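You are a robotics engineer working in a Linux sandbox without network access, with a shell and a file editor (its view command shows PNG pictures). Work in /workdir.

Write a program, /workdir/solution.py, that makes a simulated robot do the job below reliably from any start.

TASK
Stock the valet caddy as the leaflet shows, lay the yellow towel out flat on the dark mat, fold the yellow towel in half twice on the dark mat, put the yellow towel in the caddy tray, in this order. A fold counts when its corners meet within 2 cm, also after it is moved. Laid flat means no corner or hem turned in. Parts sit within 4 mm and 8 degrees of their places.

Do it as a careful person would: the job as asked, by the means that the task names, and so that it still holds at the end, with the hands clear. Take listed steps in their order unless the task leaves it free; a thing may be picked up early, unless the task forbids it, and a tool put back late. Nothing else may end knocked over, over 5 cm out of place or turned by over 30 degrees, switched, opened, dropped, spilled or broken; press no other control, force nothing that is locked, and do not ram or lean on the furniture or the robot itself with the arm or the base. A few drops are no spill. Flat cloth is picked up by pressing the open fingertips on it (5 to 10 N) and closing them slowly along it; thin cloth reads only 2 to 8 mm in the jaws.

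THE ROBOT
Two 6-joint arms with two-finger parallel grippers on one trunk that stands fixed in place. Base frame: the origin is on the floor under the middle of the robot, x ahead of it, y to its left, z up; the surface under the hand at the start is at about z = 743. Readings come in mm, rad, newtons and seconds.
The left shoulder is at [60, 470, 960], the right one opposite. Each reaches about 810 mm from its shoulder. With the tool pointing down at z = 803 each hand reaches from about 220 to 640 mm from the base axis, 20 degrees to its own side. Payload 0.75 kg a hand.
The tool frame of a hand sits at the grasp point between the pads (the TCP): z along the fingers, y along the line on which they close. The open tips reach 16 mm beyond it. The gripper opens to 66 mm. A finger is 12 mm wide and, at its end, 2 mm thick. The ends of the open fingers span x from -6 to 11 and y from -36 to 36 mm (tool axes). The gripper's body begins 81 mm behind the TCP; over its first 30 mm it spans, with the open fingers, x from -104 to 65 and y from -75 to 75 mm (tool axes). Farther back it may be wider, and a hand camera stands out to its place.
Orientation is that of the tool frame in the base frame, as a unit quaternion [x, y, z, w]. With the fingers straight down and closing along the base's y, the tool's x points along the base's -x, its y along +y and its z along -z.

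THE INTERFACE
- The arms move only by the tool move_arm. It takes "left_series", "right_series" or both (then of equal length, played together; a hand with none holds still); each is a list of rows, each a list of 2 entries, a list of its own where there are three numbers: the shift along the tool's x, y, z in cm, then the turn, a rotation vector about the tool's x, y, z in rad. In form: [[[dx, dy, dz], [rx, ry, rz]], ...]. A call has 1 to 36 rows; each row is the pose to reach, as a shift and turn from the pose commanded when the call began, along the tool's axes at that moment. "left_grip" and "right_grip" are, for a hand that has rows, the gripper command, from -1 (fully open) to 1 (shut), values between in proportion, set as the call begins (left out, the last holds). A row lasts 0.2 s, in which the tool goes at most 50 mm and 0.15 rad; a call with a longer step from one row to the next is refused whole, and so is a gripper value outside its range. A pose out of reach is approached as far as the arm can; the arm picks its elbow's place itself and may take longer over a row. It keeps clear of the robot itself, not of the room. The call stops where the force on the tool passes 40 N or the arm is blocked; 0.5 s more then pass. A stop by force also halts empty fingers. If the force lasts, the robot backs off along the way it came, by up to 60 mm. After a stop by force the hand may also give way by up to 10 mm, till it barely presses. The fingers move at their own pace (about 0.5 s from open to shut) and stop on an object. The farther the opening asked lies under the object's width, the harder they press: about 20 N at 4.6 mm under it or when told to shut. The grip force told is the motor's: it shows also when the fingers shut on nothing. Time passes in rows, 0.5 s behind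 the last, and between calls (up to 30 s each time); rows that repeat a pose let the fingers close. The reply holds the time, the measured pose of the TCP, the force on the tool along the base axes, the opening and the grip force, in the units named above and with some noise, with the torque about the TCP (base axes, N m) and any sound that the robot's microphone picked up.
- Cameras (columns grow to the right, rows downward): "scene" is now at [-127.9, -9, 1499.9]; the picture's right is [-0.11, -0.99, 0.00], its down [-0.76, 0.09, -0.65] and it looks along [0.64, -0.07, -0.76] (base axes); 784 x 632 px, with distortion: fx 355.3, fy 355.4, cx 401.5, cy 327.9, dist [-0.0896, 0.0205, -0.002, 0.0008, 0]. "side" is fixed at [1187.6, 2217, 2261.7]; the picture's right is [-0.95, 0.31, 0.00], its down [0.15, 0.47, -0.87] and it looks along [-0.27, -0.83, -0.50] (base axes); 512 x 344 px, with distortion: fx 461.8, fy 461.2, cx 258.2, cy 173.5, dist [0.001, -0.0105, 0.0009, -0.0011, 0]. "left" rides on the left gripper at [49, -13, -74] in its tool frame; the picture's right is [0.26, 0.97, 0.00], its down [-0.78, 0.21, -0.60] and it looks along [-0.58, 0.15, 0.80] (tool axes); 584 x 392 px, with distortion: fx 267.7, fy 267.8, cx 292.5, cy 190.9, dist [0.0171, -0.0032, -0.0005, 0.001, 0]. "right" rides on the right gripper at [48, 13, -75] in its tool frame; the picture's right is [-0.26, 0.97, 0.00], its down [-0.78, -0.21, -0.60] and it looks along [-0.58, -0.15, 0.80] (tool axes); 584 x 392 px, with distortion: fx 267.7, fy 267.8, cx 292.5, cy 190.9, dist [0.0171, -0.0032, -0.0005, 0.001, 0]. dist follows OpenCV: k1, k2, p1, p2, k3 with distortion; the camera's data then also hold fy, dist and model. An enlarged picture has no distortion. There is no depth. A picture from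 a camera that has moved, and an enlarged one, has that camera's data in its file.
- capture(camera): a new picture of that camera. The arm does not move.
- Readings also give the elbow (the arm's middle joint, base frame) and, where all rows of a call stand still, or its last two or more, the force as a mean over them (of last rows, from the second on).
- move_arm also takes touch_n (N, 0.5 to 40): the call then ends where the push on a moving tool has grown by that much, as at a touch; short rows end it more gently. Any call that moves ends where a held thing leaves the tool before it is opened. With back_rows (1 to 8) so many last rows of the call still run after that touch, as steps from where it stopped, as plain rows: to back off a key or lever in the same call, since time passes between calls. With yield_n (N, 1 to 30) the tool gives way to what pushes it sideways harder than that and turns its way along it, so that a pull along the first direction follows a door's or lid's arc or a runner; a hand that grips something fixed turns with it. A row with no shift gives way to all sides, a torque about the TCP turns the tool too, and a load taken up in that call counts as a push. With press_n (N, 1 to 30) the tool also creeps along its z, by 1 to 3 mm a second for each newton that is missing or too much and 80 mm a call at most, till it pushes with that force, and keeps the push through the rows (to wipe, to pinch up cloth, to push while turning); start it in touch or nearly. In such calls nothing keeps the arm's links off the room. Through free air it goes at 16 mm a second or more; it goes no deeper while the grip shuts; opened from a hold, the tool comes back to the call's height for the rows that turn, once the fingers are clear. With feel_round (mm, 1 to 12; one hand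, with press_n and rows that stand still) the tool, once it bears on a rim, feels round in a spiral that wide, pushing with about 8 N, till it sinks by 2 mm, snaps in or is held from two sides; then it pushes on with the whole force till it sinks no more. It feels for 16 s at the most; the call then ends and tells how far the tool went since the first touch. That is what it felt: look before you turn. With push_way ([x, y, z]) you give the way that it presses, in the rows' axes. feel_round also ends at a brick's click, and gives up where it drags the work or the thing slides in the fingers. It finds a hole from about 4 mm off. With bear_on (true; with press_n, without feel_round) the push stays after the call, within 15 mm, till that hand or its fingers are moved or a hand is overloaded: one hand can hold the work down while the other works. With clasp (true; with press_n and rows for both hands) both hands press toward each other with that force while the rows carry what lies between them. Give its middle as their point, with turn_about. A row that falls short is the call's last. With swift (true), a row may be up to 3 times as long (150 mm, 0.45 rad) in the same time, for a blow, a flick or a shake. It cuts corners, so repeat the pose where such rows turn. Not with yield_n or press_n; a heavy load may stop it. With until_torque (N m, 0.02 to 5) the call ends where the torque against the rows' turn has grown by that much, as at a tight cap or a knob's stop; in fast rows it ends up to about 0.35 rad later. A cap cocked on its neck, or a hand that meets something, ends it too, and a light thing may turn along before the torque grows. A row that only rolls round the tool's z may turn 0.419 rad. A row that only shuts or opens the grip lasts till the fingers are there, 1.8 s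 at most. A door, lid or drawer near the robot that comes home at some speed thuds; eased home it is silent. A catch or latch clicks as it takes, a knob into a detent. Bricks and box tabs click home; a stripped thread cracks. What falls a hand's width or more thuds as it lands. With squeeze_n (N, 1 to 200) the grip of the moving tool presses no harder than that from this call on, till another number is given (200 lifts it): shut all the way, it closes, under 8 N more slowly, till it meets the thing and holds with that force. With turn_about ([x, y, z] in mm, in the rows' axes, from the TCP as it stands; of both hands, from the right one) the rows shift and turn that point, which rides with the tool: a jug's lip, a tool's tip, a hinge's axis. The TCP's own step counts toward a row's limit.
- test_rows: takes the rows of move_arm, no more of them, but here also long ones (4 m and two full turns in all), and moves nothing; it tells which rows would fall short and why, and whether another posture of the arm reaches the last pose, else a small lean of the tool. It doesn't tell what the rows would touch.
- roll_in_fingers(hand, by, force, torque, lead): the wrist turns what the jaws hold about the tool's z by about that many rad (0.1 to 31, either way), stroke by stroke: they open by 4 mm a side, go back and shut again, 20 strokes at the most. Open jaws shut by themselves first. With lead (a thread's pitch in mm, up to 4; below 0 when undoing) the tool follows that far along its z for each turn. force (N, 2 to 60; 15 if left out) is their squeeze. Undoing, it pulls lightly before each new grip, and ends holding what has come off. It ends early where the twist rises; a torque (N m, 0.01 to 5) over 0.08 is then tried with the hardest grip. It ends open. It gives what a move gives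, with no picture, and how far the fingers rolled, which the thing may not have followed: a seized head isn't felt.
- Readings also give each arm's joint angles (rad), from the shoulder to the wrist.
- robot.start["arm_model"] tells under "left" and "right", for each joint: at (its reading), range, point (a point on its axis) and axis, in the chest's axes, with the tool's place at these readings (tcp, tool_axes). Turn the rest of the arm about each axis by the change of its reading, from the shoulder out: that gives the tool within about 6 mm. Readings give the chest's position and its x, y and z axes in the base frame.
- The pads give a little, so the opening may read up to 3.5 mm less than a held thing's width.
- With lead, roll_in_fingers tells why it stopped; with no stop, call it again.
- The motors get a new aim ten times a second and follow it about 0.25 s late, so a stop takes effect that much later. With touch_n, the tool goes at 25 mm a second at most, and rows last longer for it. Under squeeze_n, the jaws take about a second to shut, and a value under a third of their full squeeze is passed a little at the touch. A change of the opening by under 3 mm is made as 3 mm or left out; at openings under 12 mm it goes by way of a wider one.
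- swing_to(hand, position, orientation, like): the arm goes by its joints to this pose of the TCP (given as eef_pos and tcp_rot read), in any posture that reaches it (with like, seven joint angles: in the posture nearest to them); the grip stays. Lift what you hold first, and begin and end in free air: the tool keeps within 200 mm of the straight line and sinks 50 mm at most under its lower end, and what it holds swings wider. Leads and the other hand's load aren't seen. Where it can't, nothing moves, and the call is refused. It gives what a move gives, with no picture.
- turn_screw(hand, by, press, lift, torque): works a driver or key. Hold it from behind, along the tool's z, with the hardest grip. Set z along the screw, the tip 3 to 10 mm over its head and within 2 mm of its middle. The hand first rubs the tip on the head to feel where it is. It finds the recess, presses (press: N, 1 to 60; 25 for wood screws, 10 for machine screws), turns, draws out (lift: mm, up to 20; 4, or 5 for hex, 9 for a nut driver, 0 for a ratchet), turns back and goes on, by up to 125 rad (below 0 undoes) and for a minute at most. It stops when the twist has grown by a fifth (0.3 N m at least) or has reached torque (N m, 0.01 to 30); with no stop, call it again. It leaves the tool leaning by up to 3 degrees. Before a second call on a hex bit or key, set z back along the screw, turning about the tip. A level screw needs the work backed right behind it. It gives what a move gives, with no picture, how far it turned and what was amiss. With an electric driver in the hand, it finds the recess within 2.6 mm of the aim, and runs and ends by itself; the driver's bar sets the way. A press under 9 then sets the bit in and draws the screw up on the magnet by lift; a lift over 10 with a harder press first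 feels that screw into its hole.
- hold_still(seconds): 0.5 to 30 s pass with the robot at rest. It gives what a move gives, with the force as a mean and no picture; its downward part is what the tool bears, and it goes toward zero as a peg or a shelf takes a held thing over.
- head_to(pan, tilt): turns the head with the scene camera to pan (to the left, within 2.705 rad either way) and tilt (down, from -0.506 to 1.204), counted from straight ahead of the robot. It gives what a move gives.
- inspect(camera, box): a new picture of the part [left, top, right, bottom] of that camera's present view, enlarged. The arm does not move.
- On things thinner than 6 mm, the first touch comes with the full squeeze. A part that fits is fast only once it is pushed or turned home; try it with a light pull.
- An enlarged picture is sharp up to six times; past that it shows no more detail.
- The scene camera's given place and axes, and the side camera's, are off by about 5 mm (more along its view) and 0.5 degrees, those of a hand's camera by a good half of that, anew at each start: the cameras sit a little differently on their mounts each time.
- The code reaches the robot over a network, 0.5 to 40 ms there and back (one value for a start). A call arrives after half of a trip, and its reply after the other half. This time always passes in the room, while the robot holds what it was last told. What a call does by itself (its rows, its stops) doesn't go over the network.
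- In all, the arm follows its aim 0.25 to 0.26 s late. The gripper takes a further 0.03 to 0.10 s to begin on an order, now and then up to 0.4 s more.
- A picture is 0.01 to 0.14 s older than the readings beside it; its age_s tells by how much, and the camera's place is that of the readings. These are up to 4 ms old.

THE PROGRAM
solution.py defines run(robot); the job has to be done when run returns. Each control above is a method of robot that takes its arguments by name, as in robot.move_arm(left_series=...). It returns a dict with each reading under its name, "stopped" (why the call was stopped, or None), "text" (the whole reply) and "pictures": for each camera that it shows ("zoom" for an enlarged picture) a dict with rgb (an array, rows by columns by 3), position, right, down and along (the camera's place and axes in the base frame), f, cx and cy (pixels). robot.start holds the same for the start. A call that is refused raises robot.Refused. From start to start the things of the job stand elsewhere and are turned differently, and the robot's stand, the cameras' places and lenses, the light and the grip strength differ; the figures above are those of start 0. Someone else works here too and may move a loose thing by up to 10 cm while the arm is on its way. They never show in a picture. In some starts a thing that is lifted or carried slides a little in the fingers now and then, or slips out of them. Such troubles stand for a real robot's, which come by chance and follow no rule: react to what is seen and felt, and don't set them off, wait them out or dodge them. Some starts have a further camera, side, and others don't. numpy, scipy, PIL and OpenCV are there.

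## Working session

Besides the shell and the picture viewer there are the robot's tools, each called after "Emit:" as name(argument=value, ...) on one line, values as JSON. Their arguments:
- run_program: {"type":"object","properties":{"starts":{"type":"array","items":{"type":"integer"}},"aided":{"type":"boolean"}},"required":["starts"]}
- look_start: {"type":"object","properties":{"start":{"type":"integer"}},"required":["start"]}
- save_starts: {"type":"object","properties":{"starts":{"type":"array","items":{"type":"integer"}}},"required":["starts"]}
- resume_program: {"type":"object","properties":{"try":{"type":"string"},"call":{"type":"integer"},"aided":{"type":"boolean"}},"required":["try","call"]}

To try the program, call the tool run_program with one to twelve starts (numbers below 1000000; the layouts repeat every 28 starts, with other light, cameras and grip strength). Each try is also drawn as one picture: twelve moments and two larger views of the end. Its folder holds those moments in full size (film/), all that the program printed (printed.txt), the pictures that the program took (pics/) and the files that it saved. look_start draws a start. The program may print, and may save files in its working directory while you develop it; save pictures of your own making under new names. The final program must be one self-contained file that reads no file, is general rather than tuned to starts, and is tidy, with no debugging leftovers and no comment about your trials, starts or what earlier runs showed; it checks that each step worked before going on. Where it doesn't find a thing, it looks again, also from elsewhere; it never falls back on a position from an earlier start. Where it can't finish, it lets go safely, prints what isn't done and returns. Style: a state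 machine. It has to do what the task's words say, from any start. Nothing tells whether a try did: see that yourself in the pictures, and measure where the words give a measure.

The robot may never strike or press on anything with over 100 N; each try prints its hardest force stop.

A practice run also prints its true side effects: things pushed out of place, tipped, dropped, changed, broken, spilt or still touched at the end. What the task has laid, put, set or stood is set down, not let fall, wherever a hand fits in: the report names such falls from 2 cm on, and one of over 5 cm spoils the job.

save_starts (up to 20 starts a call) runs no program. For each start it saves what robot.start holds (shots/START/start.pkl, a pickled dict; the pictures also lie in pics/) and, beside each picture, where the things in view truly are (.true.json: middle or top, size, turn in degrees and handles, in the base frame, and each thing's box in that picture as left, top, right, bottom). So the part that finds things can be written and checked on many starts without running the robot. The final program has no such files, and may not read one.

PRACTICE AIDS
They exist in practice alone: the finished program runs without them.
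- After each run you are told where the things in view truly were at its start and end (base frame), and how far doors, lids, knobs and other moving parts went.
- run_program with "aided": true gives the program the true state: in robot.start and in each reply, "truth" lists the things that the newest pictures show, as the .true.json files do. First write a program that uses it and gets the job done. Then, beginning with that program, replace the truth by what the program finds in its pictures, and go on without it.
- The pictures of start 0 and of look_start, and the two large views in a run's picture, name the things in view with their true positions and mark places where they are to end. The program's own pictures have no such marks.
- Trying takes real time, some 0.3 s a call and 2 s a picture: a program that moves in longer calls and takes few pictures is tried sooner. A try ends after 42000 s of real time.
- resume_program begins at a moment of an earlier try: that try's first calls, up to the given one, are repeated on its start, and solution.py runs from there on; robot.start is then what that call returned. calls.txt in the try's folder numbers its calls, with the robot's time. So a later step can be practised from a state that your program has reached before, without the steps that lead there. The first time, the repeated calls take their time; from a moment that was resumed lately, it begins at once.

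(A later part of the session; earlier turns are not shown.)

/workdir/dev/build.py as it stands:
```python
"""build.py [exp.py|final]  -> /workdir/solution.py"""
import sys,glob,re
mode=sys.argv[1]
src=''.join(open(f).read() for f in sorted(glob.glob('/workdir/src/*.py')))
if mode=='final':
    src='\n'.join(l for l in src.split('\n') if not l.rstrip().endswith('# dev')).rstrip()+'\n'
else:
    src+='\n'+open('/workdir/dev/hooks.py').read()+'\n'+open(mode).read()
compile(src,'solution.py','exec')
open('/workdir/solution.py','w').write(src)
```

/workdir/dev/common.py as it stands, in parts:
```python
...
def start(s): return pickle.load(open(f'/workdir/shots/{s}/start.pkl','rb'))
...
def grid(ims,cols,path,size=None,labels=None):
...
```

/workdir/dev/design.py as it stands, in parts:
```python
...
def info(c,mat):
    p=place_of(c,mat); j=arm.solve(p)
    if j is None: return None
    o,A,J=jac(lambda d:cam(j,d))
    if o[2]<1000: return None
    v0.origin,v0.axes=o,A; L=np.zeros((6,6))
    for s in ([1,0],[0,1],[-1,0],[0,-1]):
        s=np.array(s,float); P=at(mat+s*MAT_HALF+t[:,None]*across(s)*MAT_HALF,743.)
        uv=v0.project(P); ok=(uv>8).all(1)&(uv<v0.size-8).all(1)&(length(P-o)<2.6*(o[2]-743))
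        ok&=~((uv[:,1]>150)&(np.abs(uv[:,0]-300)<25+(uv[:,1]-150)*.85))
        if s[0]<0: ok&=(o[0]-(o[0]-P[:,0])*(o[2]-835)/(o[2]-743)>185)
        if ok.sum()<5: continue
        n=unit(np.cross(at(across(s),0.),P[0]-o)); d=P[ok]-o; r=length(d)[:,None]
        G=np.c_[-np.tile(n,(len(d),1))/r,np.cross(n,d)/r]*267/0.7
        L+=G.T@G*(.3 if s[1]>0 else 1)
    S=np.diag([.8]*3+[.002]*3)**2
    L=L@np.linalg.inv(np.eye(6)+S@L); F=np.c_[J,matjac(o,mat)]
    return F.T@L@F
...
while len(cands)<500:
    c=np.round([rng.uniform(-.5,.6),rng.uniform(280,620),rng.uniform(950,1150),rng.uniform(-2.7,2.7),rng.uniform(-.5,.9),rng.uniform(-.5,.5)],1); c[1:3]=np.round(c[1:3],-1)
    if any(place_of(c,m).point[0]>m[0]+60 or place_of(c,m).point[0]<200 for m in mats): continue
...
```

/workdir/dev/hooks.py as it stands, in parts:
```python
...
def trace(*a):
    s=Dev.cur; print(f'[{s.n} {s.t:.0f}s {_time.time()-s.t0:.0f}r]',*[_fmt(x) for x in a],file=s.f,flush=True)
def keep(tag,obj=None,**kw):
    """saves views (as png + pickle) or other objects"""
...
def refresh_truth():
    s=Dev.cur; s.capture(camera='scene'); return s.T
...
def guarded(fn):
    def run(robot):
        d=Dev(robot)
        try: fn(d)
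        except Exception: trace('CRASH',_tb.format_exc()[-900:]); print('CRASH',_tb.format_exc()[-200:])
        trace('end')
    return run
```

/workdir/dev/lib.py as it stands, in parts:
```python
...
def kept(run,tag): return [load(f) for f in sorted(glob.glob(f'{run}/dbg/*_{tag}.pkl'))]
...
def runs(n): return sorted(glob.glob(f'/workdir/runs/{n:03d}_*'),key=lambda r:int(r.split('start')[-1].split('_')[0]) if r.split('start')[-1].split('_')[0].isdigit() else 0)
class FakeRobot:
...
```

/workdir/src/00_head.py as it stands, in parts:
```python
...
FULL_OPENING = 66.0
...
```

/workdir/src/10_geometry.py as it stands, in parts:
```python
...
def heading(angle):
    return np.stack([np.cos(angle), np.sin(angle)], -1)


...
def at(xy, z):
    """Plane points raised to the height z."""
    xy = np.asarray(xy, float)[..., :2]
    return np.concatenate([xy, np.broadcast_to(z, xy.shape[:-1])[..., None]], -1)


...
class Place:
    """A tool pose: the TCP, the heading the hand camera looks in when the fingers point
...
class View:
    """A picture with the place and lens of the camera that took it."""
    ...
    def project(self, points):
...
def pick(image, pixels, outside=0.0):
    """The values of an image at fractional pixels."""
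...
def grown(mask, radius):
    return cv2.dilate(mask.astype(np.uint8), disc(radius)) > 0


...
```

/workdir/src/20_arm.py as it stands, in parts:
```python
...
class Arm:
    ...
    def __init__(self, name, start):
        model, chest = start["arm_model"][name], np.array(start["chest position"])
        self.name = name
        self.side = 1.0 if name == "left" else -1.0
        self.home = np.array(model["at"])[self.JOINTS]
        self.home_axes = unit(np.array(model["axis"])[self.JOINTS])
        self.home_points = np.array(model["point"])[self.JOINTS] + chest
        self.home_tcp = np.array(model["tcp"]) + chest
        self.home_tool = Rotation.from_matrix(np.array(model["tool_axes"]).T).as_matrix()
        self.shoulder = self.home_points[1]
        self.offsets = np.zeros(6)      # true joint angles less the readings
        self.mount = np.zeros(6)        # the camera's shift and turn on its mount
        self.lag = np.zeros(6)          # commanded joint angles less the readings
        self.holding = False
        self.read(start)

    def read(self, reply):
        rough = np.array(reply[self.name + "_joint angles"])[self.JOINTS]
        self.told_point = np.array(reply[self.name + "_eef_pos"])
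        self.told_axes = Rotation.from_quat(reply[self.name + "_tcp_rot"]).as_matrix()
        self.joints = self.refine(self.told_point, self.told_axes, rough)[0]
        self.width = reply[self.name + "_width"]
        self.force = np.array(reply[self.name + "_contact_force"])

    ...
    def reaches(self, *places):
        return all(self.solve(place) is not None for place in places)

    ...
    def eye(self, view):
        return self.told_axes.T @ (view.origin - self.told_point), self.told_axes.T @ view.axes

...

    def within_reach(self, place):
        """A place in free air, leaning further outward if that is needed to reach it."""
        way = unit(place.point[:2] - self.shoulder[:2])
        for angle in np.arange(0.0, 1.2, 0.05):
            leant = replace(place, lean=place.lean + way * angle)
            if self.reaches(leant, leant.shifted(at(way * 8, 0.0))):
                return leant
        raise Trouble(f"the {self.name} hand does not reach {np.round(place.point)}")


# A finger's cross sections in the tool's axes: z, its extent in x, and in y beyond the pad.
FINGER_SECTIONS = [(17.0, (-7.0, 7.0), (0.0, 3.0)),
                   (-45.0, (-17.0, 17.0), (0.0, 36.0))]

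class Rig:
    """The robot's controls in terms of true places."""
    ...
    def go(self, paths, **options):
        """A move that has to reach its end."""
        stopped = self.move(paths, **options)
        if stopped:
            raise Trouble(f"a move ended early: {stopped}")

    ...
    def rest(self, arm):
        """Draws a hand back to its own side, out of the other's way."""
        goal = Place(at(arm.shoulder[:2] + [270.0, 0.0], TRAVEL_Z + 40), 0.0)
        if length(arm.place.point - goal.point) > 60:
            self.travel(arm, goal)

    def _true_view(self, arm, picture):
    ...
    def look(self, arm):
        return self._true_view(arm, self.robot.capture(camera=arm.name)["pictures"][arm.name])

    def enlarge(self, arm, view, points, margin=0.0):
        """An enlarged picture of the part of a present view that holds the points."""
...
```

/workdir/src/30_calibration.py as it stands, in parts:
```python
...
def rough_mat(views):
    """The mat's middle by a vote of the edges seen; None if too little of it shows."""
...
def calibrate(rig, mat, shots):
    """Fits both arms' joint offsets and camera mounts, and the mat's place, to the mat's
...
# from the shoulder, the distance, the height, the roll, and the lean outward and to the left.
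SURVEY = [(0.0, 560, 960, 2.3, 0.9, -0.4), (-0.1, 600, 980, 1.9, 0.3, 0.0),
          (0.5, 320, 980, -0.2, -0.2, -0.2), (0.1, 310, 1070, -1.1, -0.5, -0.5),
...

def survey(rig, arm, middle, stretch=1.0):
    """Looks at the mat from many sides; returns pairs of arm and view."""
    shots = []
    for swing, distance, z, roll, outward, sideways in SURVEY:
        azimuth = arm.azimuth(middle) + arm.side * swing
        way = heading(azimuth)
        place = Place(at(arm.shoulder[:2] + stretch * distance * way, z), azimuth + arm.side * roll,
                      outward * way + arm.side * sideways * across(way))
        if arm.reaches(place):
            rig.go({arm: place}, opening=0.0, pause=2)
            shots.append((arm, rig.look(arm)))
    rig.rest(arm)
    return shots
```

Emit:
run_program(starts=[0,1,2,3], aided=true)

```text
start 0: the program ran to its end; ended at 109 s after 59 calls; force stops 0; side effects: none; picture: runs/011_start0/film.png
truly, at the start (base frame, mm): valet caddy middle [484.0, -532.0, 760.0], turned 27.0 degrees; glass cleaner bottle middle [378.0, 299.0, 800.0], turned 156.0 degrees; wax bottle middle [512.0, 391.0, 800.0], turned -160.0 degrees; wheel cleaner bottle middle [388.0, 218.0, 800.0], turned -94.0 degrees; touch-up paint stick middle [352.0, 128.0, 782.0], turned 45.0 degrees; lacquer stick middle [385.0, 359.0, 782.0], turned -57.0 degrees; door seal stick middle [309.0, 306.0, 782.0], turned 166.0 degrees; lock oil stick middle [405.0, 160.0, 782.0], turned -21.0 degrees; yellow towel middle [598.0, 225.0, 760.0], its own corners [[612.0, 260.0, 741.0], [672.0, 174.0, 741.0], [700.0, 210.0, 757.0], [453.0, 243.0, 741.0]], 25% lying open; dark mat top [485.0, -110.0, 743.0], turned -90.0 degrees; caddy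 tray top [511.0, -585.0, 744.0], turned 27.0 degrees
truly, at the end (base frame, mm): valet caddy middle [484.0, -532.0, 760.0], turned 27.0 degrees; glass cleaner bottle middle [378.0, 299.0, 800.0], turned 156.0 degrees; wax bottle middle [512.0, 391.0, 800.0], turned -160.0 degrees; wheel cleaner bottle middle [388.0, 218.0, 800.0], turned -94.0 degrees; touch-up paint stick middle [352.0, 128.0, 782.0], turned 45.0 degrees; lacquer stick middle [385.0, 359.0, 782.0], turned -57.0 degrees; door seal stick middle [309.0, 306.0, 782.0], turned 166.0 degrees; lock oil stick middle [405.0, 160.0, 782.0], turned -21.0 degrees; yellow towel middle [598.0, 225.0, 760.0], its own corners [[612.0, 260.0, 741.0], [672.0, 174.0, 741.0], [700.0, 210.0, 757.0], [453.0, 243.0, 741.0]], 25% lying open; dark mat top [485.0, -110.0, 743.0], turned -90.0 degrees; caddy tray top [511.0, -585.0, 744.0], turned 27.0 degrees; valet leaflet middle [838.0, -311.0, 873.0], turned -81.0 degrees
[-1.7  0.3] -0.004 0.15

start 1: the program ran to its end; ended at 107 s after 59 calls; force stops 0; side effects: none; picture: runs/011_start1/film.png
truly, at the start (base frame, mm): valet caddy middle [439.0, -522.0, 760.0], turned 40.0 degrees; glass cleaner bottle middle [367.0, 435.0, 800.0], turned 121.0 degrees; wax bottle middle [318.0, 204.0, 800.0], turned -105.0 degrees; wheel cleaner bottle middle [328.0, 309.0, 800.0], turned -101.0 degrees; touch-up paint stick middle [248.0, 214.0, 782.0], turned -25.0 degrees; lacquer stick middle [327.0, 373.0, 782.0], turned 0.0 degrees; door seal stick middle [234.0, 355.0, 782.0], turned 169.0 degrees; lock oil stick middle [272.0, 308.0, 782.0], turned 165.0 degrees; yellow towel middle [555.0, 270.0, 762.0], its own corners [[553.0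, 299.0, 741.0], [642.0, 264.0, 749.0], [637.0, 253.0, 774.0], [411.0, 285.0, 743.0]], 24% lying open; dark mat top [435.0, -60.0, 743.0], turned -90.0 degrees; caddy tray top [477.0, -567.0, 744.0], turned 40.0 degrees
truly, at the end (base frame, mm): valet caddy middle [439.0, -522.0, 760.0], turned 40.0 degrees; glass cleaner bottle middle [367.0, 435.0, 800.0], turned 121.0 degrees; wax bottle middle [318.0, 204.0, 800.0], turned -105.0 degrees; wheel cleaner bottle middle [328.0, 309.0, 800.0], turned -101.0 degrees; touch-up paint stick middle [248.0, 214.0, 782.0], turned -25.0 degrees; lacquer stick middle [327.0, 373.0, 782.0], turned 0.0 degrees; door seal stick middle [234.0, 355.0, 782.0], turned 169.0 degrees; lock oil stick middle [272.0, 308.0, 782.0], turned 165.0 degrees; yellow towel middle [555.0, 270.0, 762.0], its own corners [[553.0, 299.0, 741.0], [642.0, 264.0, 749.0], [637.0, 253.0, 774.0], [411.0, 285.0, 743.0]], 24% lying open; dark mat top [435.0, -60.0, 743.0], turned -90.0 degrees; caddy tray top [477.0, -567.0, 744.0], turned 40.0 degrees; valet leaflet middle [801.0, -222.0, 873.0], turned -86.0 degrees
[-2.2  6.4] 0.017 0.17

start 2: the program ran to its end; ended at 105 s after 59 calls; force stops 0; side effects: none; picture: runs/011_start2/film.png
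truly, at the start (base frame, mm): valet caddy middle [498.0, -536.0, 760.0], turned -1.0 degrees; glass cleaner bottle middle [447.0, 351.0, 800.0], turned -83.0 degrees; wax bottle middle [304.0, 390.0, 800.0], turned -60.0 degrees; wheel cleaner bottle middle [385.0, 222.0, 800.0], turned -67.0 degrees; touch-up paint stick middle [368.0, 289.0, 782.0], turned -71.0 degrees; lacquer stick middle [422.0, 135.0, 782.0], turned 79.0 degrees; door seal stick middle [315.0, 327.0, 782.0], turned -91.0 degrees; lock oil stick middle [297.0, 192.0, 782.0], turned -91.0 degrees; yellow towel middle [597.0, 261.0, 761.0], its own corners [[603.0, 282.0, 745.0], [673.0, 209.0, 753.0], [617.0, 219.0, 775.0], [480.0, 362.0, 741.0]], 27% lying open; dark mat top [485.0, -110.0, 743.0], turned -90.0 degrees; caddy tray top [496.0, -595.0, 744.0], turned -1.0 degrees
truly, at the end (base frame, mm): valet caddy middle [498.0, -536.0, 760.0], turned -1.0 degrees; glass cleaner bottle middle [447.0, 351.0, 800.0], turned -83.0 degrees; wax bottle middle [304.0, 390.0, 800.0], turned -60.0 degrees; wheel cleaner bottle middle [385.0, 222.0, 800.0], turned -67.0 degrees; touch-up paint stick middle [368.0, 289.0, 782.0], turned -71.0 degrees; lacquer stick middle [422.0, 135.0, 782.0], turned 79.0 degrees; door seal stick middle [315.0, 327.0, 782.0], turned -91.0 degrees; lock oil stick middle [297.0, 192.0, 782.0], turned -91.0 degrees; yellow towel middle [597.0, 261.0, 761.0], its own corners [[603.0, 282.0, 745.0], [673.0, 209.0, 753.0], [617.0, 219.0, 775.0], [480.0, 362.0, 741.0]], 27% lying open; dark mat top [485.0, -110.0, 743.0], turned -90.0 degrees; caddy tray top [496.0, -595.0, 744.0], turned -1.0 degrees; valet leaflet middle [801.0, -273.0, 873.0], turned -92.0 degrees
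[ 2.8 -1. ] -0.002 0.14

start 3: the program ran to its end; ended at 106 s after 59 calls; force stops 0; side effects: none; picture: runs/011_start3/film.png
truly, at the start (base frame, mm): valet caddy middle [388.0, -419.0, 760.0], turned -96.0 degrees; glass cleaner bottle middle [223.0, 265.0, 800.0], turned 141.0 degrees; wax bottle middle [310.0, 257.0, 800.0], turned -130.0 degrees; wheel cleaner bottle middle [218.0, 481.0, 800.0], turned -55.0 degrees; touch-up paint stick middle [288.0, 331.0, 782.0], turned -143.0 degrees; lacquer stick middle [192.0, 346.0, 782.0], turned 170.0 degrees; door seal stick middle [320.0, 520.0, 782.0], turned -83.0 degrees; lock oil stick middle [383.0, 431.0, 782.0], turned 105.0 degrees; yellow towel middle [491.0, 307.0, 760.0], its own corners [[504.0, 342.0, 741.0], [582.0, 278.0, 774.0], [580.0, 320.0, 769.0], [343.0, 269.0, 742.0]], 28% lying open; dark mat top [385.0, -10.0, 743.0], turned -90.0 degrees; caddy tray top [329.0, -413.0, 744.0], turned -96.0 degrees
truly, at the end (base frame, mm): valet caddy middle [388.0, -419.0, 760.0], turned -96.0 degrees; glass cleaner bottle middle [223.0, 265.0, 800.0], turned 141.0 degrees; wax bottle middle [310.0, 257.0, 800.0], turned -130.0 degrees; wheel cleaner bottle middle [218.0, 481.0, 800.0], turned -55.0 degrees; touch-up paint stick middle [288.0, 331.0, 782.0], turned -143.0 degrees; lacquer stick middle [192.0, 346.0, 782.0], turned 170.0 degrees; door seal stick middle [320.0, 520.0, 782.0], turned -83.0 degrees; lock oil stick middle [383.0, 431.0, 782.0], turned 105.0 degrees; yellow towel middle [491.0, 307.0, 760.0], its own corners [[504.0, 342.0, 741.0], [582.0, 278.0, 774.0], [580.0, 320.0, 769.0], [343.0, 269.0, 742.0]], 28% lying open; dark mat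 top [385.0, -10.0, 743.0], turned -90.0 degrees; caddy tray top [329.0, -413.0, 744.0], turned -96.0 degrees; valet leaflet middle [777.0, -117.0, 873.0], turned -90.0 degrees
[2.4 0.8] 0.005 0.12
```

```bash
cd /workdir; cat runs/011_start1/log.txt; cat > dev/v1.py <<'E'
from lib import *
r=runs(11)[0]
vs=kept(r,'items')[0]['obj']+kept(r,'leaflet')[0]['obj']
ims=[]
for v in vs:
    im=v.rgb.copy(); e=grown(~v.free,1)&v.free; im[e]=(0,255,0); ims.append(im)
grid(ims,3,'/workdir/view/a.png')
E
cd dev; python3 v1.py
```

```text
[0 0s 0r] rough [425.0,-70.0]
[36 65s 90r] rough2 [435.0,-65.0]
[37 65s 102r] cal [432.8,-53.6] 17.11 0.17 [435.00,-60.00,743.00] [-16.1,-1.3,0.3,-2.6,67.0,-37.8] [0.7,0.6,-0.27,0.0,0.0,0.0] [23.1,-3.7,2.5,-16.9,-19.5,7.1] [0.05,1.63,-2.03,-0.0,-0.0,-0.0]
[38 71s 104r] err [2.12,-0.57,-0.12] 0.50 [8.3,9.1]
[40 74s 107r] err [-1.31,-2.67,4.26] -4.28 [9.4,-18.9]
[42 76s 111r] err [-0.0,1.7,-10.6] 1.02 [-13.4,24.9]
[44 82s 118r] err [-0.3,0.0,-6.0] -2.21 [-4.1,-32.3]
[46 88s 127r] err [0.74,1.07,-2.24] 5.87 [4.7,16.1]
[49 94s 134r] err [-0.17,0.19,0.41] -4.98 [14.4,5.0]
[52 97s 140r] err [-1.69,1.97,-0.97] 6.27 [-14.0,-12.1]
[55 103s 148r] err [-0.59,0.36,-2.91] -1.82 [-1.9,13.9]
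[59 107s 154r] end
```

View /workdir/view/a.png

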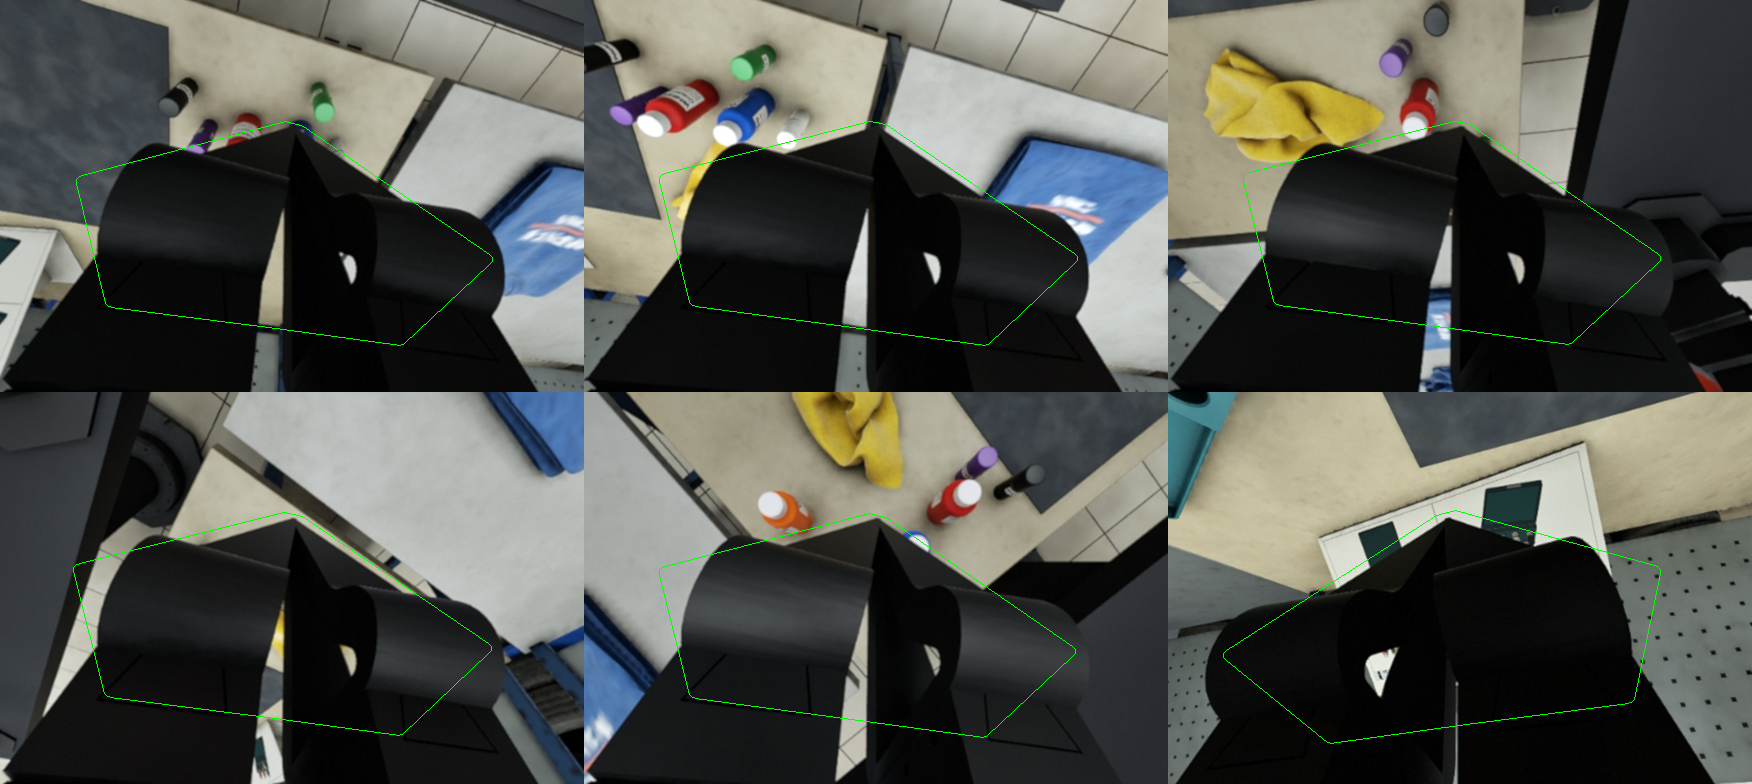

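```bash
cd /workdir; cat > dev/fing.py <<'E'
from lib import *
import lib
from scipy.optimize import minimize
# median silhouettes of open fingers from the saved starts, closed from the survey
sil={}
for name in ('left','right'):
    ims=np.array([start(s)['pictures'][name]['rgb'].max(2) for s in range(100,150)])
    sil[name,66]=np.median(ims,0)<40
    sil[name,66]=np.percentile(ims,75,axis=0)<75
    ims=np.array([v.rgb.max(2) for r in runs(11) for a,v in kept(r,'survey')[0]['obj'] if a==name])
    sil[name,0]=np.percentile(ims,75,axis=0)<85
pickle.dump(sil,open('/tmp/sil.pkl','wb'))
st=start(100); rig=Rig(FakeRobot(st))
def mask(arm,w,S):
    v=View(st['pictures'][arm.name]); e=(np.array([48.5,-13*arm.side,-74.5]),arm.eye(v)[1]); v.origin,v.axes=e
    m=np.zeros((392,584),np.uint8)
    for a,b in zip(S[:-1],S[1:]):
      for sd in(1,-1):
        P=np.array([[x,(y+w/2)*sd,s[0]] for s in(a,b) for x in (-20*0-s[1],s[2]) for y in (s[3],s[4])])
        cv2.fillConvexPoly(m,cv2.convexHull(v.project(P).clip(-5000,5000).round().astype(np.int32)),1)
    return m>0
S0=np.array([[17,7,7,0,3],[-20,12,12,0,16],[-32,15,15,0,36],[-45,17,17,0,40],[-72,20,20,0,40]],float)
def cost(p):
    S=p.reshape(S0.shape).copy(); S[0,0]=16; S[:,3]=0; c=0
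    for a in rig.arms:
        for w in (0,66):
            m=mask(a,w,S); s=sil[a.name,w]; c+=2*(s&~m).sum()+(m&~s).sum()
    return c
p=S0.ravel().copy(); best=cost(p)
for step in (4,2,1,1):
    imp=True
    while imp:
        imp=False
        for i in range(len(p)):
            for d in(step,-step):
                q=p.copy(); q[i]+=d; c=cost(q)
                if c<best-5: p,best,imp=q,c,True
S=p.reshape(S0.shape); S[0,0]=16; S[:,3]=0; print(S,best)
ims=[np.dstack([sil[a.name,w]*255,mask(a,w,S)*255,mask(a,w,S)*255]).astype(np.uint8) for a in rig.arms for w in(0,66)]
grid(ims,2,'/workdir/view/a.png',size=(438,294))
E
cd dev; time python3 fing.py
```

```text
[[ 16.  -2.   7.   0.   8.]
 [-14.   6.  16.   0.  12.]
 [-36.  10.  16.   0.  35.]
 [-58.  16.  17.   0.  27.]
 [-88.  12.   6.   0.  29.]] 60638
real	0m4.586s
user	0m4.506s
sys	0m0.190s
```

View /workdir/view/a.png

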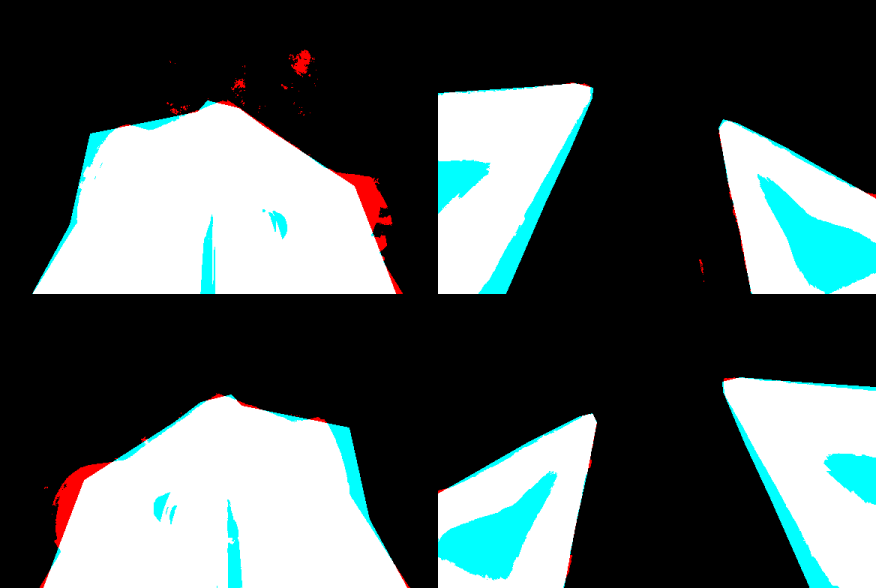

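```bash
cd /workdir; python3 - <<'E'
import re
p='src/20_arm.py'; s=open(p).read()
s=s.replace("""[(17.0, (-7.0, 7.0), (0.0, 3.0)),
                   (-45.0, (-17.0, 17.0), (0.0, 36.0))]""","""[(17.0, (-3.0, 7.0), (0.0, 5.0)),
                   (-36.0, (-11.0, 17.0), (0.0, 38.0)),
                   (-70.0, (-16.0, 15.0), (0.0, 36.0))]""")
open(p,'w').write(s)
p='dev/design.py'; s=open(p).read()
s=s.replace("ok&=~((uv[:,1]>150)&(np.abs(uv[:,0]-300)<25+(uv[:,1]-150)*.85))","ok&=pick(FREE,uv)>.9")
s=s.replace("rng=np","FREE=rig._true_view(arm,st['pictures']['left']).free\nrng=np").replace('<500','<900').replace('rng.uniform(950,1150)','rng.uniform(970,1150)')
open(p,'w').write(s)
E
cd dev; python3 design.py
cat > v2.py <<'E'
from lib import *
ims=[]
for r in runs(11)[:3]:
    vs=kept(r,'caddy')[0]['obj']; ims+=[vs[1].rgb,vs[2].rgb]
grid(ims,3,'/workdir/view/a.png',size=(520,390))
E
python3 v2.py
```

```text
1 9.542502669947877 [  0.4 410.  980.   -2.    0.2  -0.1]
2 5.827310336836108 [   0.2  350.  1040.    -2.7    0.8    0.3]
3 3.3815552849884427 [  -0.1  460.  1040.     0.5   -0.1   -0.3]
4 2.8462481578151544 [   0.3  320.  1060.    -0.5    0.5   -0.5]
5 2.5170873793279775 [ -0.1 460.  990.    0.5  -0.4   0.3]
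6 2.28083850466566 [  -0.2  600.  1080.     2.     0.4   -0. ]
7 2.0869394913270423 [ -0.1 590.  980.   -0.1   0.7   0. ]
8 1.9438074821677436 [  0.5 410.  970.   -1.6  -0.2  -0.2]
```

View /workdir/view/a.png

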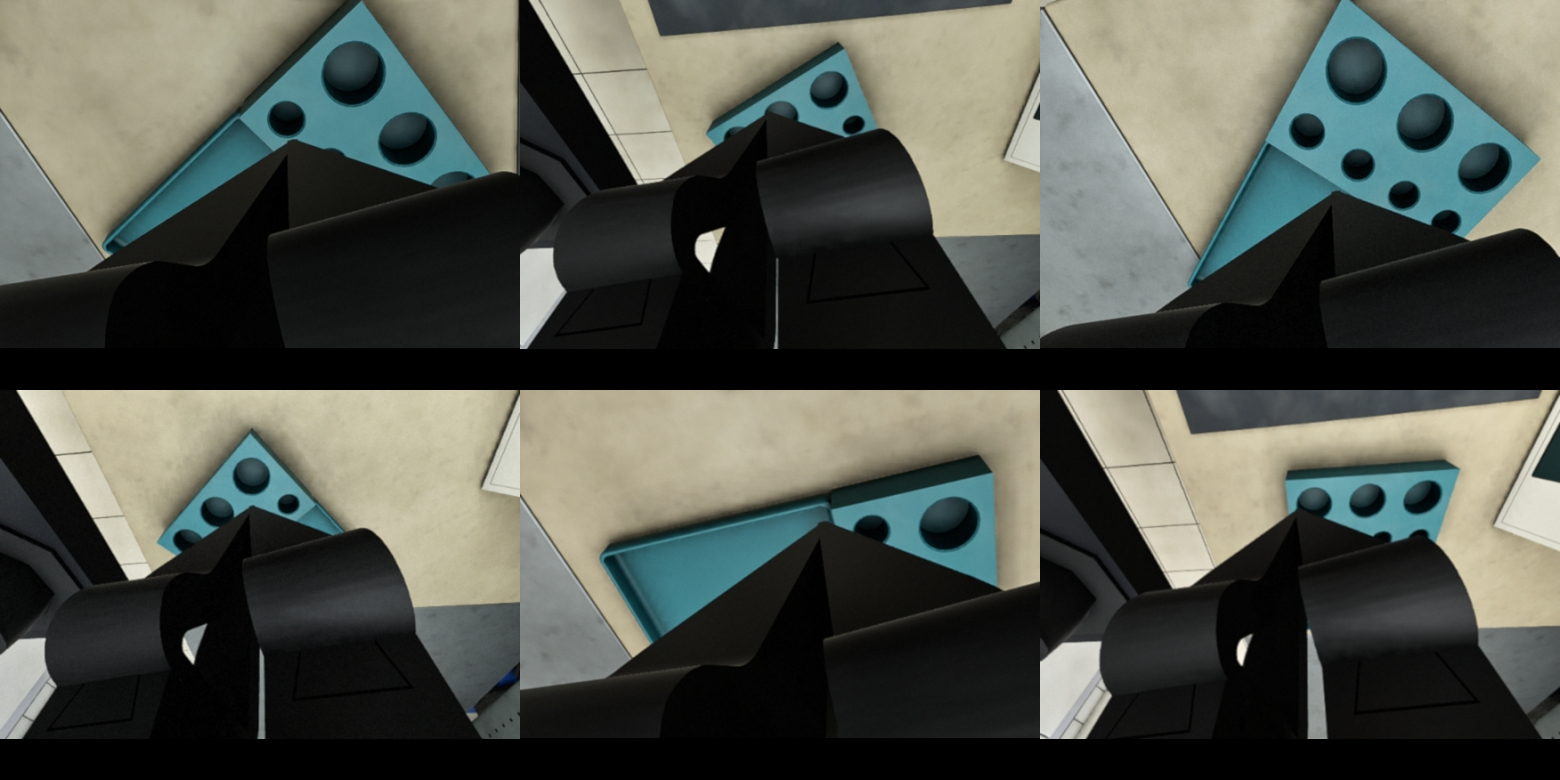

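```bash
cd /workdir; python3 - <<'E'
p='src/30_calibration.py'; s=open(p).read()
a=s.index('SURVEY = ['); b=s.index('def survey')
s=s[:a]+'''SURVEY = [(-0.2, 600, 1080, 2.0, 0.4, 0.0), (-0.1, 460, 1040, 0.5, -0.1, -0.3),
          (-0.1, 460, 990, 0.5, -0.4, 0.3), (-0.1, 590, 980, -0.1, 0.7, 0.0),
          (0.3, 320, 1060, -0.5, 0.5, -0.5), (0.5, 410, 980, -1.6, -0.2, -0.2),
          (0.4, 410, 980, -2.0, 0.2, -0.1), (0.2, 350, 1040, -2.6, 0.8, 0.3)]


'''+s[b:]
s=s.replace("opening=0.0, pause=2","opening=FULL_OPENING, pause=2")
open(p,'w').write(s)
p='src/20_arm.py'; s=open(p).read()
s=s.replace('''        self.holding = False
        self.read(start)
''','''        self.holding = False
        self.read(start)
        self.eye_point = self.eye(View(start["pictures"][name]))[0]
''')
s=s.replace('''    def within_reach(self''','''    def aimed(self, target, distance, yaw, lean):
        """The place from which the camera sees a target just beyond the open fingertips."""
        axes = Place(target, yaw, lean).axes
        return Place(target - axes @ (self.eye_point + distance * SIGHT_LINE), yaw, lean)

    def viewpoints(self, target, distance, lowest):
        """Places from which to look down on a target, the best first and each from another side."""
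        azimuth, found = self.azimuth(target), []
        for roll in (0.0, 0.8, -0.8, 1.6, -1.6, 2.4, -2.4):
            for outward in np.arange(0.0, 0.9, 0.1):
                lean = outward * heading(azimuth) - 0.3 * heading(azimuth + roll)
                place = self.aimed(target, distance, azimuth + roll, lean)
                if place.point[2] > lowest and self.reaches(place, self.aimed(target, distance, azimuth + roll, 0.9 * lean)):
                    found.append((outward + 0.05 * abs(place.yaw - self.place.yaw), place))
                    break
        return [place for _, place in sorted(found, key=lambda pair: pair[0])]

    def within_reach(self''')
s=s.replace('''# A finger's cross sections''','''SIGHT_LINE = np.array([-0.32, 0.0, 0.947])      # in the tool's axes
# A finger's cross sections''')
open(p,'w').write(s)
E
cat > exp/e1.py <<'E'
def setup(robot):
    rig=Rig(robot); L,R=rig.arms
    mat=rough_mat([View(p) for k,p in robot.start['pictures'].items() if k!='side'])
    mid=mat.origin if mat else np.array([430.,0.])
    for a in rig.arms: rig.rest(a)
    shots=survey(rig,L,mid)+survey(rig,R,mid)
    keep('survey',shots)
    mat=rough_mat([v for a,v in shots])
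    mat,mis=calibrate(rig,mat,shots)
    T=refresh_truth()
    trace('cal',mat.origin,mat.yaw*1000,mis,T['dark mat']['top'],L.offsets*1000,L.mount,R.offsets*1000,R.mount)
    keep('cal',dict(mat=mat,L=(L.offsets,L.mount),R=(R.offsets,R.mount)))
    return rig,mat,T
def main(robot):
    rig,mat,T=setup(robot); L,R=rig.arms
    print(np.round(mat.origin-T['dark mat']['top'][:2],1),round(mat.yaw,3))
    keep('scene',View(robot.capture(camera='scene')['pictures']['scene']))
    vs=[]
    for dx,dy in [(-130,330),(-130,480),(20,480),(20,330)]:
        ps=L.viewpoints(at(mat.origin+[dx,dy],800.),360,980); 
        rig.go({L:ps[0]},pause=2); vs.append(rig.look(L))
    keep('items',vs); vs=[]
    for n,t in T.items():
        if 'bottle' in n or 'stick' in n:
            p=L.within_reach(Place(at(t['centre'],max(900,t['foot_top_z'][1]+50)),L.azimuth(np.array(t['centre']))+np.random.uniform(-1,1)))
            rig.go({L:p},pause=2); vs.append(rig.look(L))
    keep('close',vs); rig.rest(L); vs=[]
    for p in R.viewpoints(at(mat.origin+[0,-440],780.),420,950)[:2]+R.viewpoints(at(T['valet caddy']['centre'],780.),330,900)[:3]:
        rig.go({R:p},pause=2); vs.append(rig.look(R))
    c=np.array(T['valet caddy']['centre']); vs.append(rig.enlarge(R,vs[-1],c+np.array([[a,b,0] for a in(-150,150) for b in(-150,150)])))
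    keep('caddy',vs); vs=[]
    for dy in (-250,-100):
        p=R.aimed(at(mat.origin+[300,dy],850.),430,0.,np.array([.7,0])); rig.go({R:p},pause=2); vs.append(rig.look(R))
        if 'valet leaflet' in T:
            c=np.array(T['valet leaflet']['centre']); vs.append(rig.enlarge(R,vs[-1],c+np.array([[a*60,b*220,a*130] for a in(-1,1) for b in(-1,1)])))
    keep('leaflet',vs); trace(T.get('valet leaflet'))
run=guarded(main)
E
python3 dev/build.py exp/e1.py
```

```text
(no output)
```

Emit:
run_program(starts=[4,5,6,3,8,9], aided=true)

```text
start 4: the program ran to its end; ended at 120 s after 78 calls; force stops 0; side effects: none; picture: runs/012_start4/film.png
truly, at the start (base frame, mm): valet caddy middle [420.0, -564.0, 760.0], turned -47.0 degrees; glass cleaner bottle middle [329.0, 307.0, 800.0], turned -85.0 degrees; wax bottle middle [303.0, 135.0, 800.0], turned -50.0 degrees; wheel cleaner bottle middle [309.0, 224.0, 800.0], turned -102.0 degrees; touch-up paint stick middle [435.0, 355.0, 782.0], turned 176.0 degrees; lacquer stick middle [310.0, 398.0, 782.0], turned 10.0 degrees; door seal stick middle [240.0, 232.0, 782.0], turned -13.0 degrees; lock oil stick middle [396.0, 410.0, 782.0], turned -148.0 degrees; yellow towel middle [501.0, 238.0, 758.0], its own corners [[481.0, 268.0, 742.0], [577.0, 173.0, 762.0], [555.0, 165.0, 769.0], [373.0, 314.0, 741.0]], 31% lying open; dark mat top [435.0, -110.0, 743.0], turned -90.0 degrees; caddy tray top [377.0, -605.0, 744.0], turned -47.0 degrees
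truly, at the end (base frame, mm): valet caddy middle [420.0, -564.0, 760.0], turned -47.0 degrees; glass cleaner bottle middle [329.0, 307.0, 800.0], turned -85.0 degrees; wax bottle middle [303.0, 135.0, 800.0], turned -50.0 degrees; wheel cleaner bottle middle [309.0, 224.0, 800.0], turned -102.0 degrees; touch-up paint stick middle [435.0, 355.0, 782.0], turned 176.0 degrees; lacquer stick middle [310.0, 398.0, 782.0], turned 10.0 degrees; door seal stick middle [240.0, 232.0, 782.0], turned -13.0 degrees; lock oil stick middle [396.0, 410.0, 782.0], turned -148.0 degrees; yellow towel middle [501.0, 238.0, 758.0], its own corners [[481.0, 268.0, 742.0], [577.0, 173.0, 762.0], [555.0, 165.0, 769.0], [373.0, 314.0, 741.0]], 31% lying open; dark mat top [435.0, -110.0, 743.0], turned -90.0 degrees; caddy tray top [377.0, -605.0, 744.0], turned -47.0 degrees; valet leaflet middle [808.0, -313.0, 873.0], turned -96.0 degrees
[-1.2 -2.2] -0.004

start 5: the program ran to its end; ended at 8 s after 3 calls; force stops 0; side effects: none; picture: runs/012_start5/film.png
truly, at the start (base frame, mm): valet caddy middle [531.0, -583.0, 760.0], turned -31.0 degrees; glass cleaner bottle middle [467.0, 308.0, 800.0], turned -119.0 degrees; wax bottle middle [324.0, 342.0, 800.0], turned -11.0 degrees; wheel cleaner bottle middle [360.0, 181.0, 800.0], turned 109.0 degrees; touch-up paint stick middle [394.0, 265.0, 782.0], turned -8.0 degrees; lacquer stick middle [330.0, 115.0, 782.0], turned 87.0 degrees; door seal stick middle [343.0, 266.0, 782.0], turned 169.0 degrees; lock oil stick middle [389.0, 118.0, 782.0], turned 159.0 degrees; yellow towel middle [602.0, 248.0, 759.0], its own corners [[578.0, 275.0, 741.0], [691.0, 199.0, 759.0], [647.0, 211.0, 779.0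], [491.0, 319.0, 748.0]], 28% lying open; dark mat top [485.0, -160.0, 743.0], turned -90.0 degrees; caddy tray top [501.0, -634.0, 744.0], turned -31.0 degrees
truly, at the end (base frame, mm): valet caddy middle [531.0, -583.0, 760.0], turned -31.0 degrees; glass cleaner bottle middle [467.0, 308.0, 800.0], turned -119.0 degrees; wax bottle middle [324.0, 342.0, 800.0], turned -11.0 degrees; wheel cleaner bottle middle [360.0, 181.0, 800.0], turned 109.0 degrees; touch-up paint stick middle [394.0, 265.0, 782.0], turned -8.0 degrees; lacquer stick middle [330.0, 115.0, 782.0], turned 87.0 degrees; door seal stick middle [343.0, 266.0, 782.0], turned 169.0 degrees; lock oil stick middle [389.0, 118.0, 782.0], turned 159.0 degrees; yellow towel middle [602.0, 248.0, 759.0], its own corners [[578.0, 275.0, 741.0], [691.0, 199.0, 759.0], [647.0, 211.0, 779.0], [491.0, 319.0, 748.0]], 28% lying open; dark mat top [485.0, -160.0, 743.0], turned -90.0 degrees; caddy tray top [501.0, -634.0, 744.0], turned -31.0 degrees
CRASH 
    ~~~~~~^^^^^^^^^^^^^^^^^^^^^^^^^^^^^^^^^^^^^^^^^^^^^
  File "solution.py", line 435, in go
    raise Trouble(f"a move ended early: {stopped}")
<run_path>.Trouble: a move ended early: out of reach

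start 6: the program ran to its end; ended at 111 s after 78 calls; force stops 0; side effects: none; picture: runs/012_start6/film.png
truly, at the start (base frame, mm): valet caddy middle [467.0, -399.0, 760.0], turned -69.0 degrees; glass cleaner bottle middle [425.0, 508.0, 800.0], turned -137.0 degrees; wax bottle middle [380.0, 303.0, 800.0], turned -114.0 degrees; wheel cleaner bottle middle [337.0, 534.0, 800.0], turned 111.0 degrees; touch-up paint stick middle [298.0, 329.0, 782.0], turned 84.0 degrees; lacquer stick middle [251.0, 454.0, 782.0], turned -164.0 degrees; door seal stick middle [250.0, 288.0, 782.0], turned 157.0 degrees; lock oil stick middle [332.0, 416.0, 782.0], turned 85.0 degrees; yellow towel middle [593.0, 409.0, 760.0], its own corners [[589.0, 421.0, 743.0], [666.0, 361.0, 750.0], [615.0, 404.0, 771.0], [452.0, 466.0, 741.0]], 27% lying open; dark mat top [435.0, 40.0, 743.0], turned -90.0 degrees; caddy tray top [411.0, -420.0, 744.0], turned -69.0 degrees; valet leaflet middle [758.0, -6.0, 873.0], turned -88.0 degrees
truly, at the end (base frame, mm): valet caddy middle [467.0, -399.0, 760.0], turned -69.0 degrees; glass cleaner bottle middle [425.0, 508.0, 800.0], turned -137.0 degrees; wax bottle middle [380.0, 303.0, 800.0], turned -114.0 degrees; wheel cleaner bottle middle [337.0, 534.0, 800.0], turned 111.0 degrees; touch-up paint stick middle [298.0, 329.0, 782.0], turned 84.0 degrees; lacquer stick middle [251.0, 454.0, 782.0], turned -164.0 degrees; door seal stick middle [250.0, 288.0, 782.0], turned 157.0 degrees; lock oil stick middle [332.0, 416.0, 782.0], turned 85.0 degrees; yellow towel middle [593.0, 409.0, 760.0], its own corners [[589.0, 421.0, 743.0], [666.0, 361.0, 750.0], [615.0, 404.0, 771.0], [452.0, 466.0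, 741.0]], 27% lying open; dark mat top [435.0, 40.0, 743.0], turned -90.0 degrees; caddy tray top [411.0, -420.0, 744.0], turned -69.0 degrees; valet leaflet middle [758.0, -6.0, 873.0], turned -88.0 degrees
[-0.5  0.7] -0.001

start 3: the program ran to its end; ended at 114 s after 78 calls; force stops 0; side effects: none; picture: runs/012_start3/film.png
truly, at the start (base frame, mm): valet caddy middle [388.0, -419.0, 760.0], turned -96.0 degrees; glass cleaner bottle middle [223.0, 265.0, 800.0], turned 141.0 degrees; wax bottle middle [310.0, 257.0, 800.0], turned -130.0 degrees; wheel cleaner bottle middle [218.0, 481.0, 800.0], turned -55.0 degrees; touch-up paint stick middle [288.0, 331.0, 782.0], turned -143.0 degrees; lacquer stick middle [192.0, 346.0, 782.0], turned 170.0 degrees; door seal stick middle [320.0, 520.0, 782.0], turned -83.0 degrees; lock oil stick middle [383.0, 431.0, 782.0], turned 105.0 degrees; yellow towel middle [491.0, 307.0, 760.0], its own corners [[504.0, 342.0, 741.0], [582.0, 278.0, 774.0], [580.0, 320.0, 769.0], [343.0, 269.0, 742.0]], 28% lying open; dark mat top [385.0, -10.0, 743.0], turned -90.0 degrees; caddy tray top [329.0, -413.0, 744.0], turned -96.0 degrees
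truly, at the end (base frame, mm): valet caddy middle [388.0, -419.0, 760.0], turned -96.0 degrees; glass cleaner bottle middle [223.0, 265.0, 800.0], turned 141.0 degrees; wax bottle middle [310.0, 257.0, 800.0], turned -130.0 degrees; wheel cleaner bottle middle [218.0, 481.0, 800.0], turned -55.0 degrees; touch-up paint stick middle [288.0, 331.0, 782.0], turned -143.0 degrees; lacquer stick middle [192.0, 346.0, 782.0], turned 170.0 degrees; door seal stick middle [320.0, 520.0, 782.0], turned -83.0 degrees; lock oil stick middle [383.0, 431.0, 782.0], turned 105.0 degrees; yellow towel middle [491.0, 307.0, 760.0], its own corners [[504.0, 342.0, 741.0], [582.0, 278.0, 774.0], [580.0, 320.0, 769.0], [343.0, 269.0, 742.0]], 28% lying open; dark mat top [385.0, -10.0, 743.0], turned -90.0 degrees; caddy tray top [329.0, -413.0, 744.0], turned -96.0 degrees; valet leaflet middle [777.0, -117.0, 873.0], turned -90.0 degrees
[ 2.8 -0.1] 0.002

start 8: the program ran to its end; ended at 8 s after 3 calls; force stops 0; side effects: none; picture: runs/012_start8/film.png
truly, at the start (base frame, mm): valet caddy middle [418.0, -484.0, 760.0], turned 16.0 degrees; glass cleaner bottle middle [352.0, 355.0, 800.0], turned -101.0 degrees; wax bottle middle [267.0, 320.0, 800.0], turned 60.0 degrees; wheel cleaner bottle middle [342.0, 247.0, 800.0], turned -127.0 degrees; touch-up paint stick middle [411.0, 451.0, 782.0], turned -54.0 degrees; lacquer stick middle [260.0, 202.0, 782.0], turned -94.0 degrees; door seal stick middle [275.0, 434.0, 782.0], turned -127.0 degrees; lock oil stick middle [251.0, 258.0, 782.0], turned -72.0 degrees; yellow towel middle [545.0, 288.0, 758.0], its own corners [[516.0, 324.0, 747.0], [651.0, 238.0, 764.0], [570.0, 306.0,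 780.0], [425.0, 338.0, 741.0]], 27% lying open; dark mat top [435.0, -60.0, 743.0], turned -90.0 degrees; caddy tray top [434.0, -541.0, 744.0], turned 16.0 degrees
truly, at the end (base frame, mm): valet caddy middle [418.0, -484.0, 760.0], turned 16.0 degrees; glass cleaner bottle middle [352.0, 355.0, 800.0], turned -101.0 degrees; wax bottle middle [267.0, 320.0, 800.0], turned 60.0 degrees; wheel cleaner bottle middle [342.0, 247.0, 800.0], turned -127.0 degrees; touch-up paint stick middle [411.0, 451.0, 782.0], turned -54.0 degrees; lacquer stick middle [260.0, 202.0, 782.0], turned -94.0 degrees; door seal stick middle [275.0, 434.0, 782.0], turned -127.0 degrees; lock oil stick middle [251.0, 258.0, 782.0], turned -72.0 degrees; yellow towel middle [545.0, 288.0, 758.0], its own corners [[516.0, 324.0, 747.0], [651.0, 238.0, 764.0], [570.0, 306.0, 780.0], [425.0, 338.0, 741.0]], 27% lying open; dark mat top [435.0, -60.0, 743.0], turned -90.0 degrees; caddy tray top [434.0, -541.0, 744.0], turned 16.0 degrees
CRASH 
    ~~~~~~^^^^^^^^^^^^^^^^^^^^^^^^^^^^^^^^^^^^^^^^^^^^^
  File "solution.py", line 435, in go
    raise Trouble(f"a move ended early: {stopped}")
<run_path>.Trouble: a move ended early: out of reach

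start 9: the program ran to its end; ended at 38 s after 20 calls; force stops 0; side effects: none; picture: runs/012_start9/film.png
truly, at the start (base frame, mm): valet caddy middle [474.0, -373.0, 760.0], turned -56.0 degrees; glass cleaner bottle middle [313.0, 474.0, 800.0], turned -174.0 degrees; wax bottle middle [374.0, 313.0, 800.0], turned -97.0 degrees; wheel cleaner bottle middle [336.0, 559.0, 800.0], turned -101.0 degrees; touch-up paint stick middle [274.0, 347.0, 782.0], turned -16.0 degrees; lacquer stick middle [297.0, 295.0, 782.0], turned -86.0 degrees; door seal stick middle [486.0, 538.0, 782.0], turned -131.0 degrees; lock oil stick middle [337.0, 399.0, 782.0], turned 142.0 degrees; yellow towel middle [581.0, 369.0, 763.0], its own corners [[580.0, 399.0, 741.0], [660.0, 349.0, 741.0], [656.0, 371.0, 770.0], [440.0, 388.0, 743.0]], 24% lying open; dark mat top [435.0, 40.0, 743.0], turned -90.0 degrees; caddy tray top [425.0, -406.0, 744.0], turned -56.0 degrees
truly, at the end (base frame, mm): valet caddy middle [474.0, -373.0, 760.0], turned -56.0 degrees; glass cleaner bottle middle [313.0, 474.0, 800.0], turned -174.0 degrees; wax bottle middle [374.0, 313.0, 800.0], turned -97.0 degrees; wheel cleaner bottle middle [336.0, 559.0, 800.0], turned -101.0 degrees; touch-up paint stick middle [274.0, 347.0, 782.0], turned -16.0 degrees; lacquer stick middle [297.0, 295.0, 782.0], turned -86.0 degrees; door seal stick middle [486.0, 538.0, 782.0], turned -131.0 degrees; lock oil stick middle [337.0, 399.0, 782.0], turned 142.0 degrees; yellow towel middle [581.0, 369.0, 763.0], its own corners [[580.0, 399.0, 741.0], [660.0, 349.0, 741.0], [656.0, 371.0, 770.0], [440.0, 388.0, 743.0]], 24% lying open; dark mat top [435.0, 40.0, 743.0],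 turned -90.0 degrees; caddy tray top [425.0, -406.0, 744.0], turned -56.0 degrees
CRASH 
    ~~~~~~^^^^^^^^^^^^^^^^^^^^^^^^^^^^^^^^^^^^^^^^^^^^^
  File "solution.py", line 435, in go
    raise Trouble(f"a move ended early: {stopped}")
<run_path>.Trouble: a move ended early: out of reach
```

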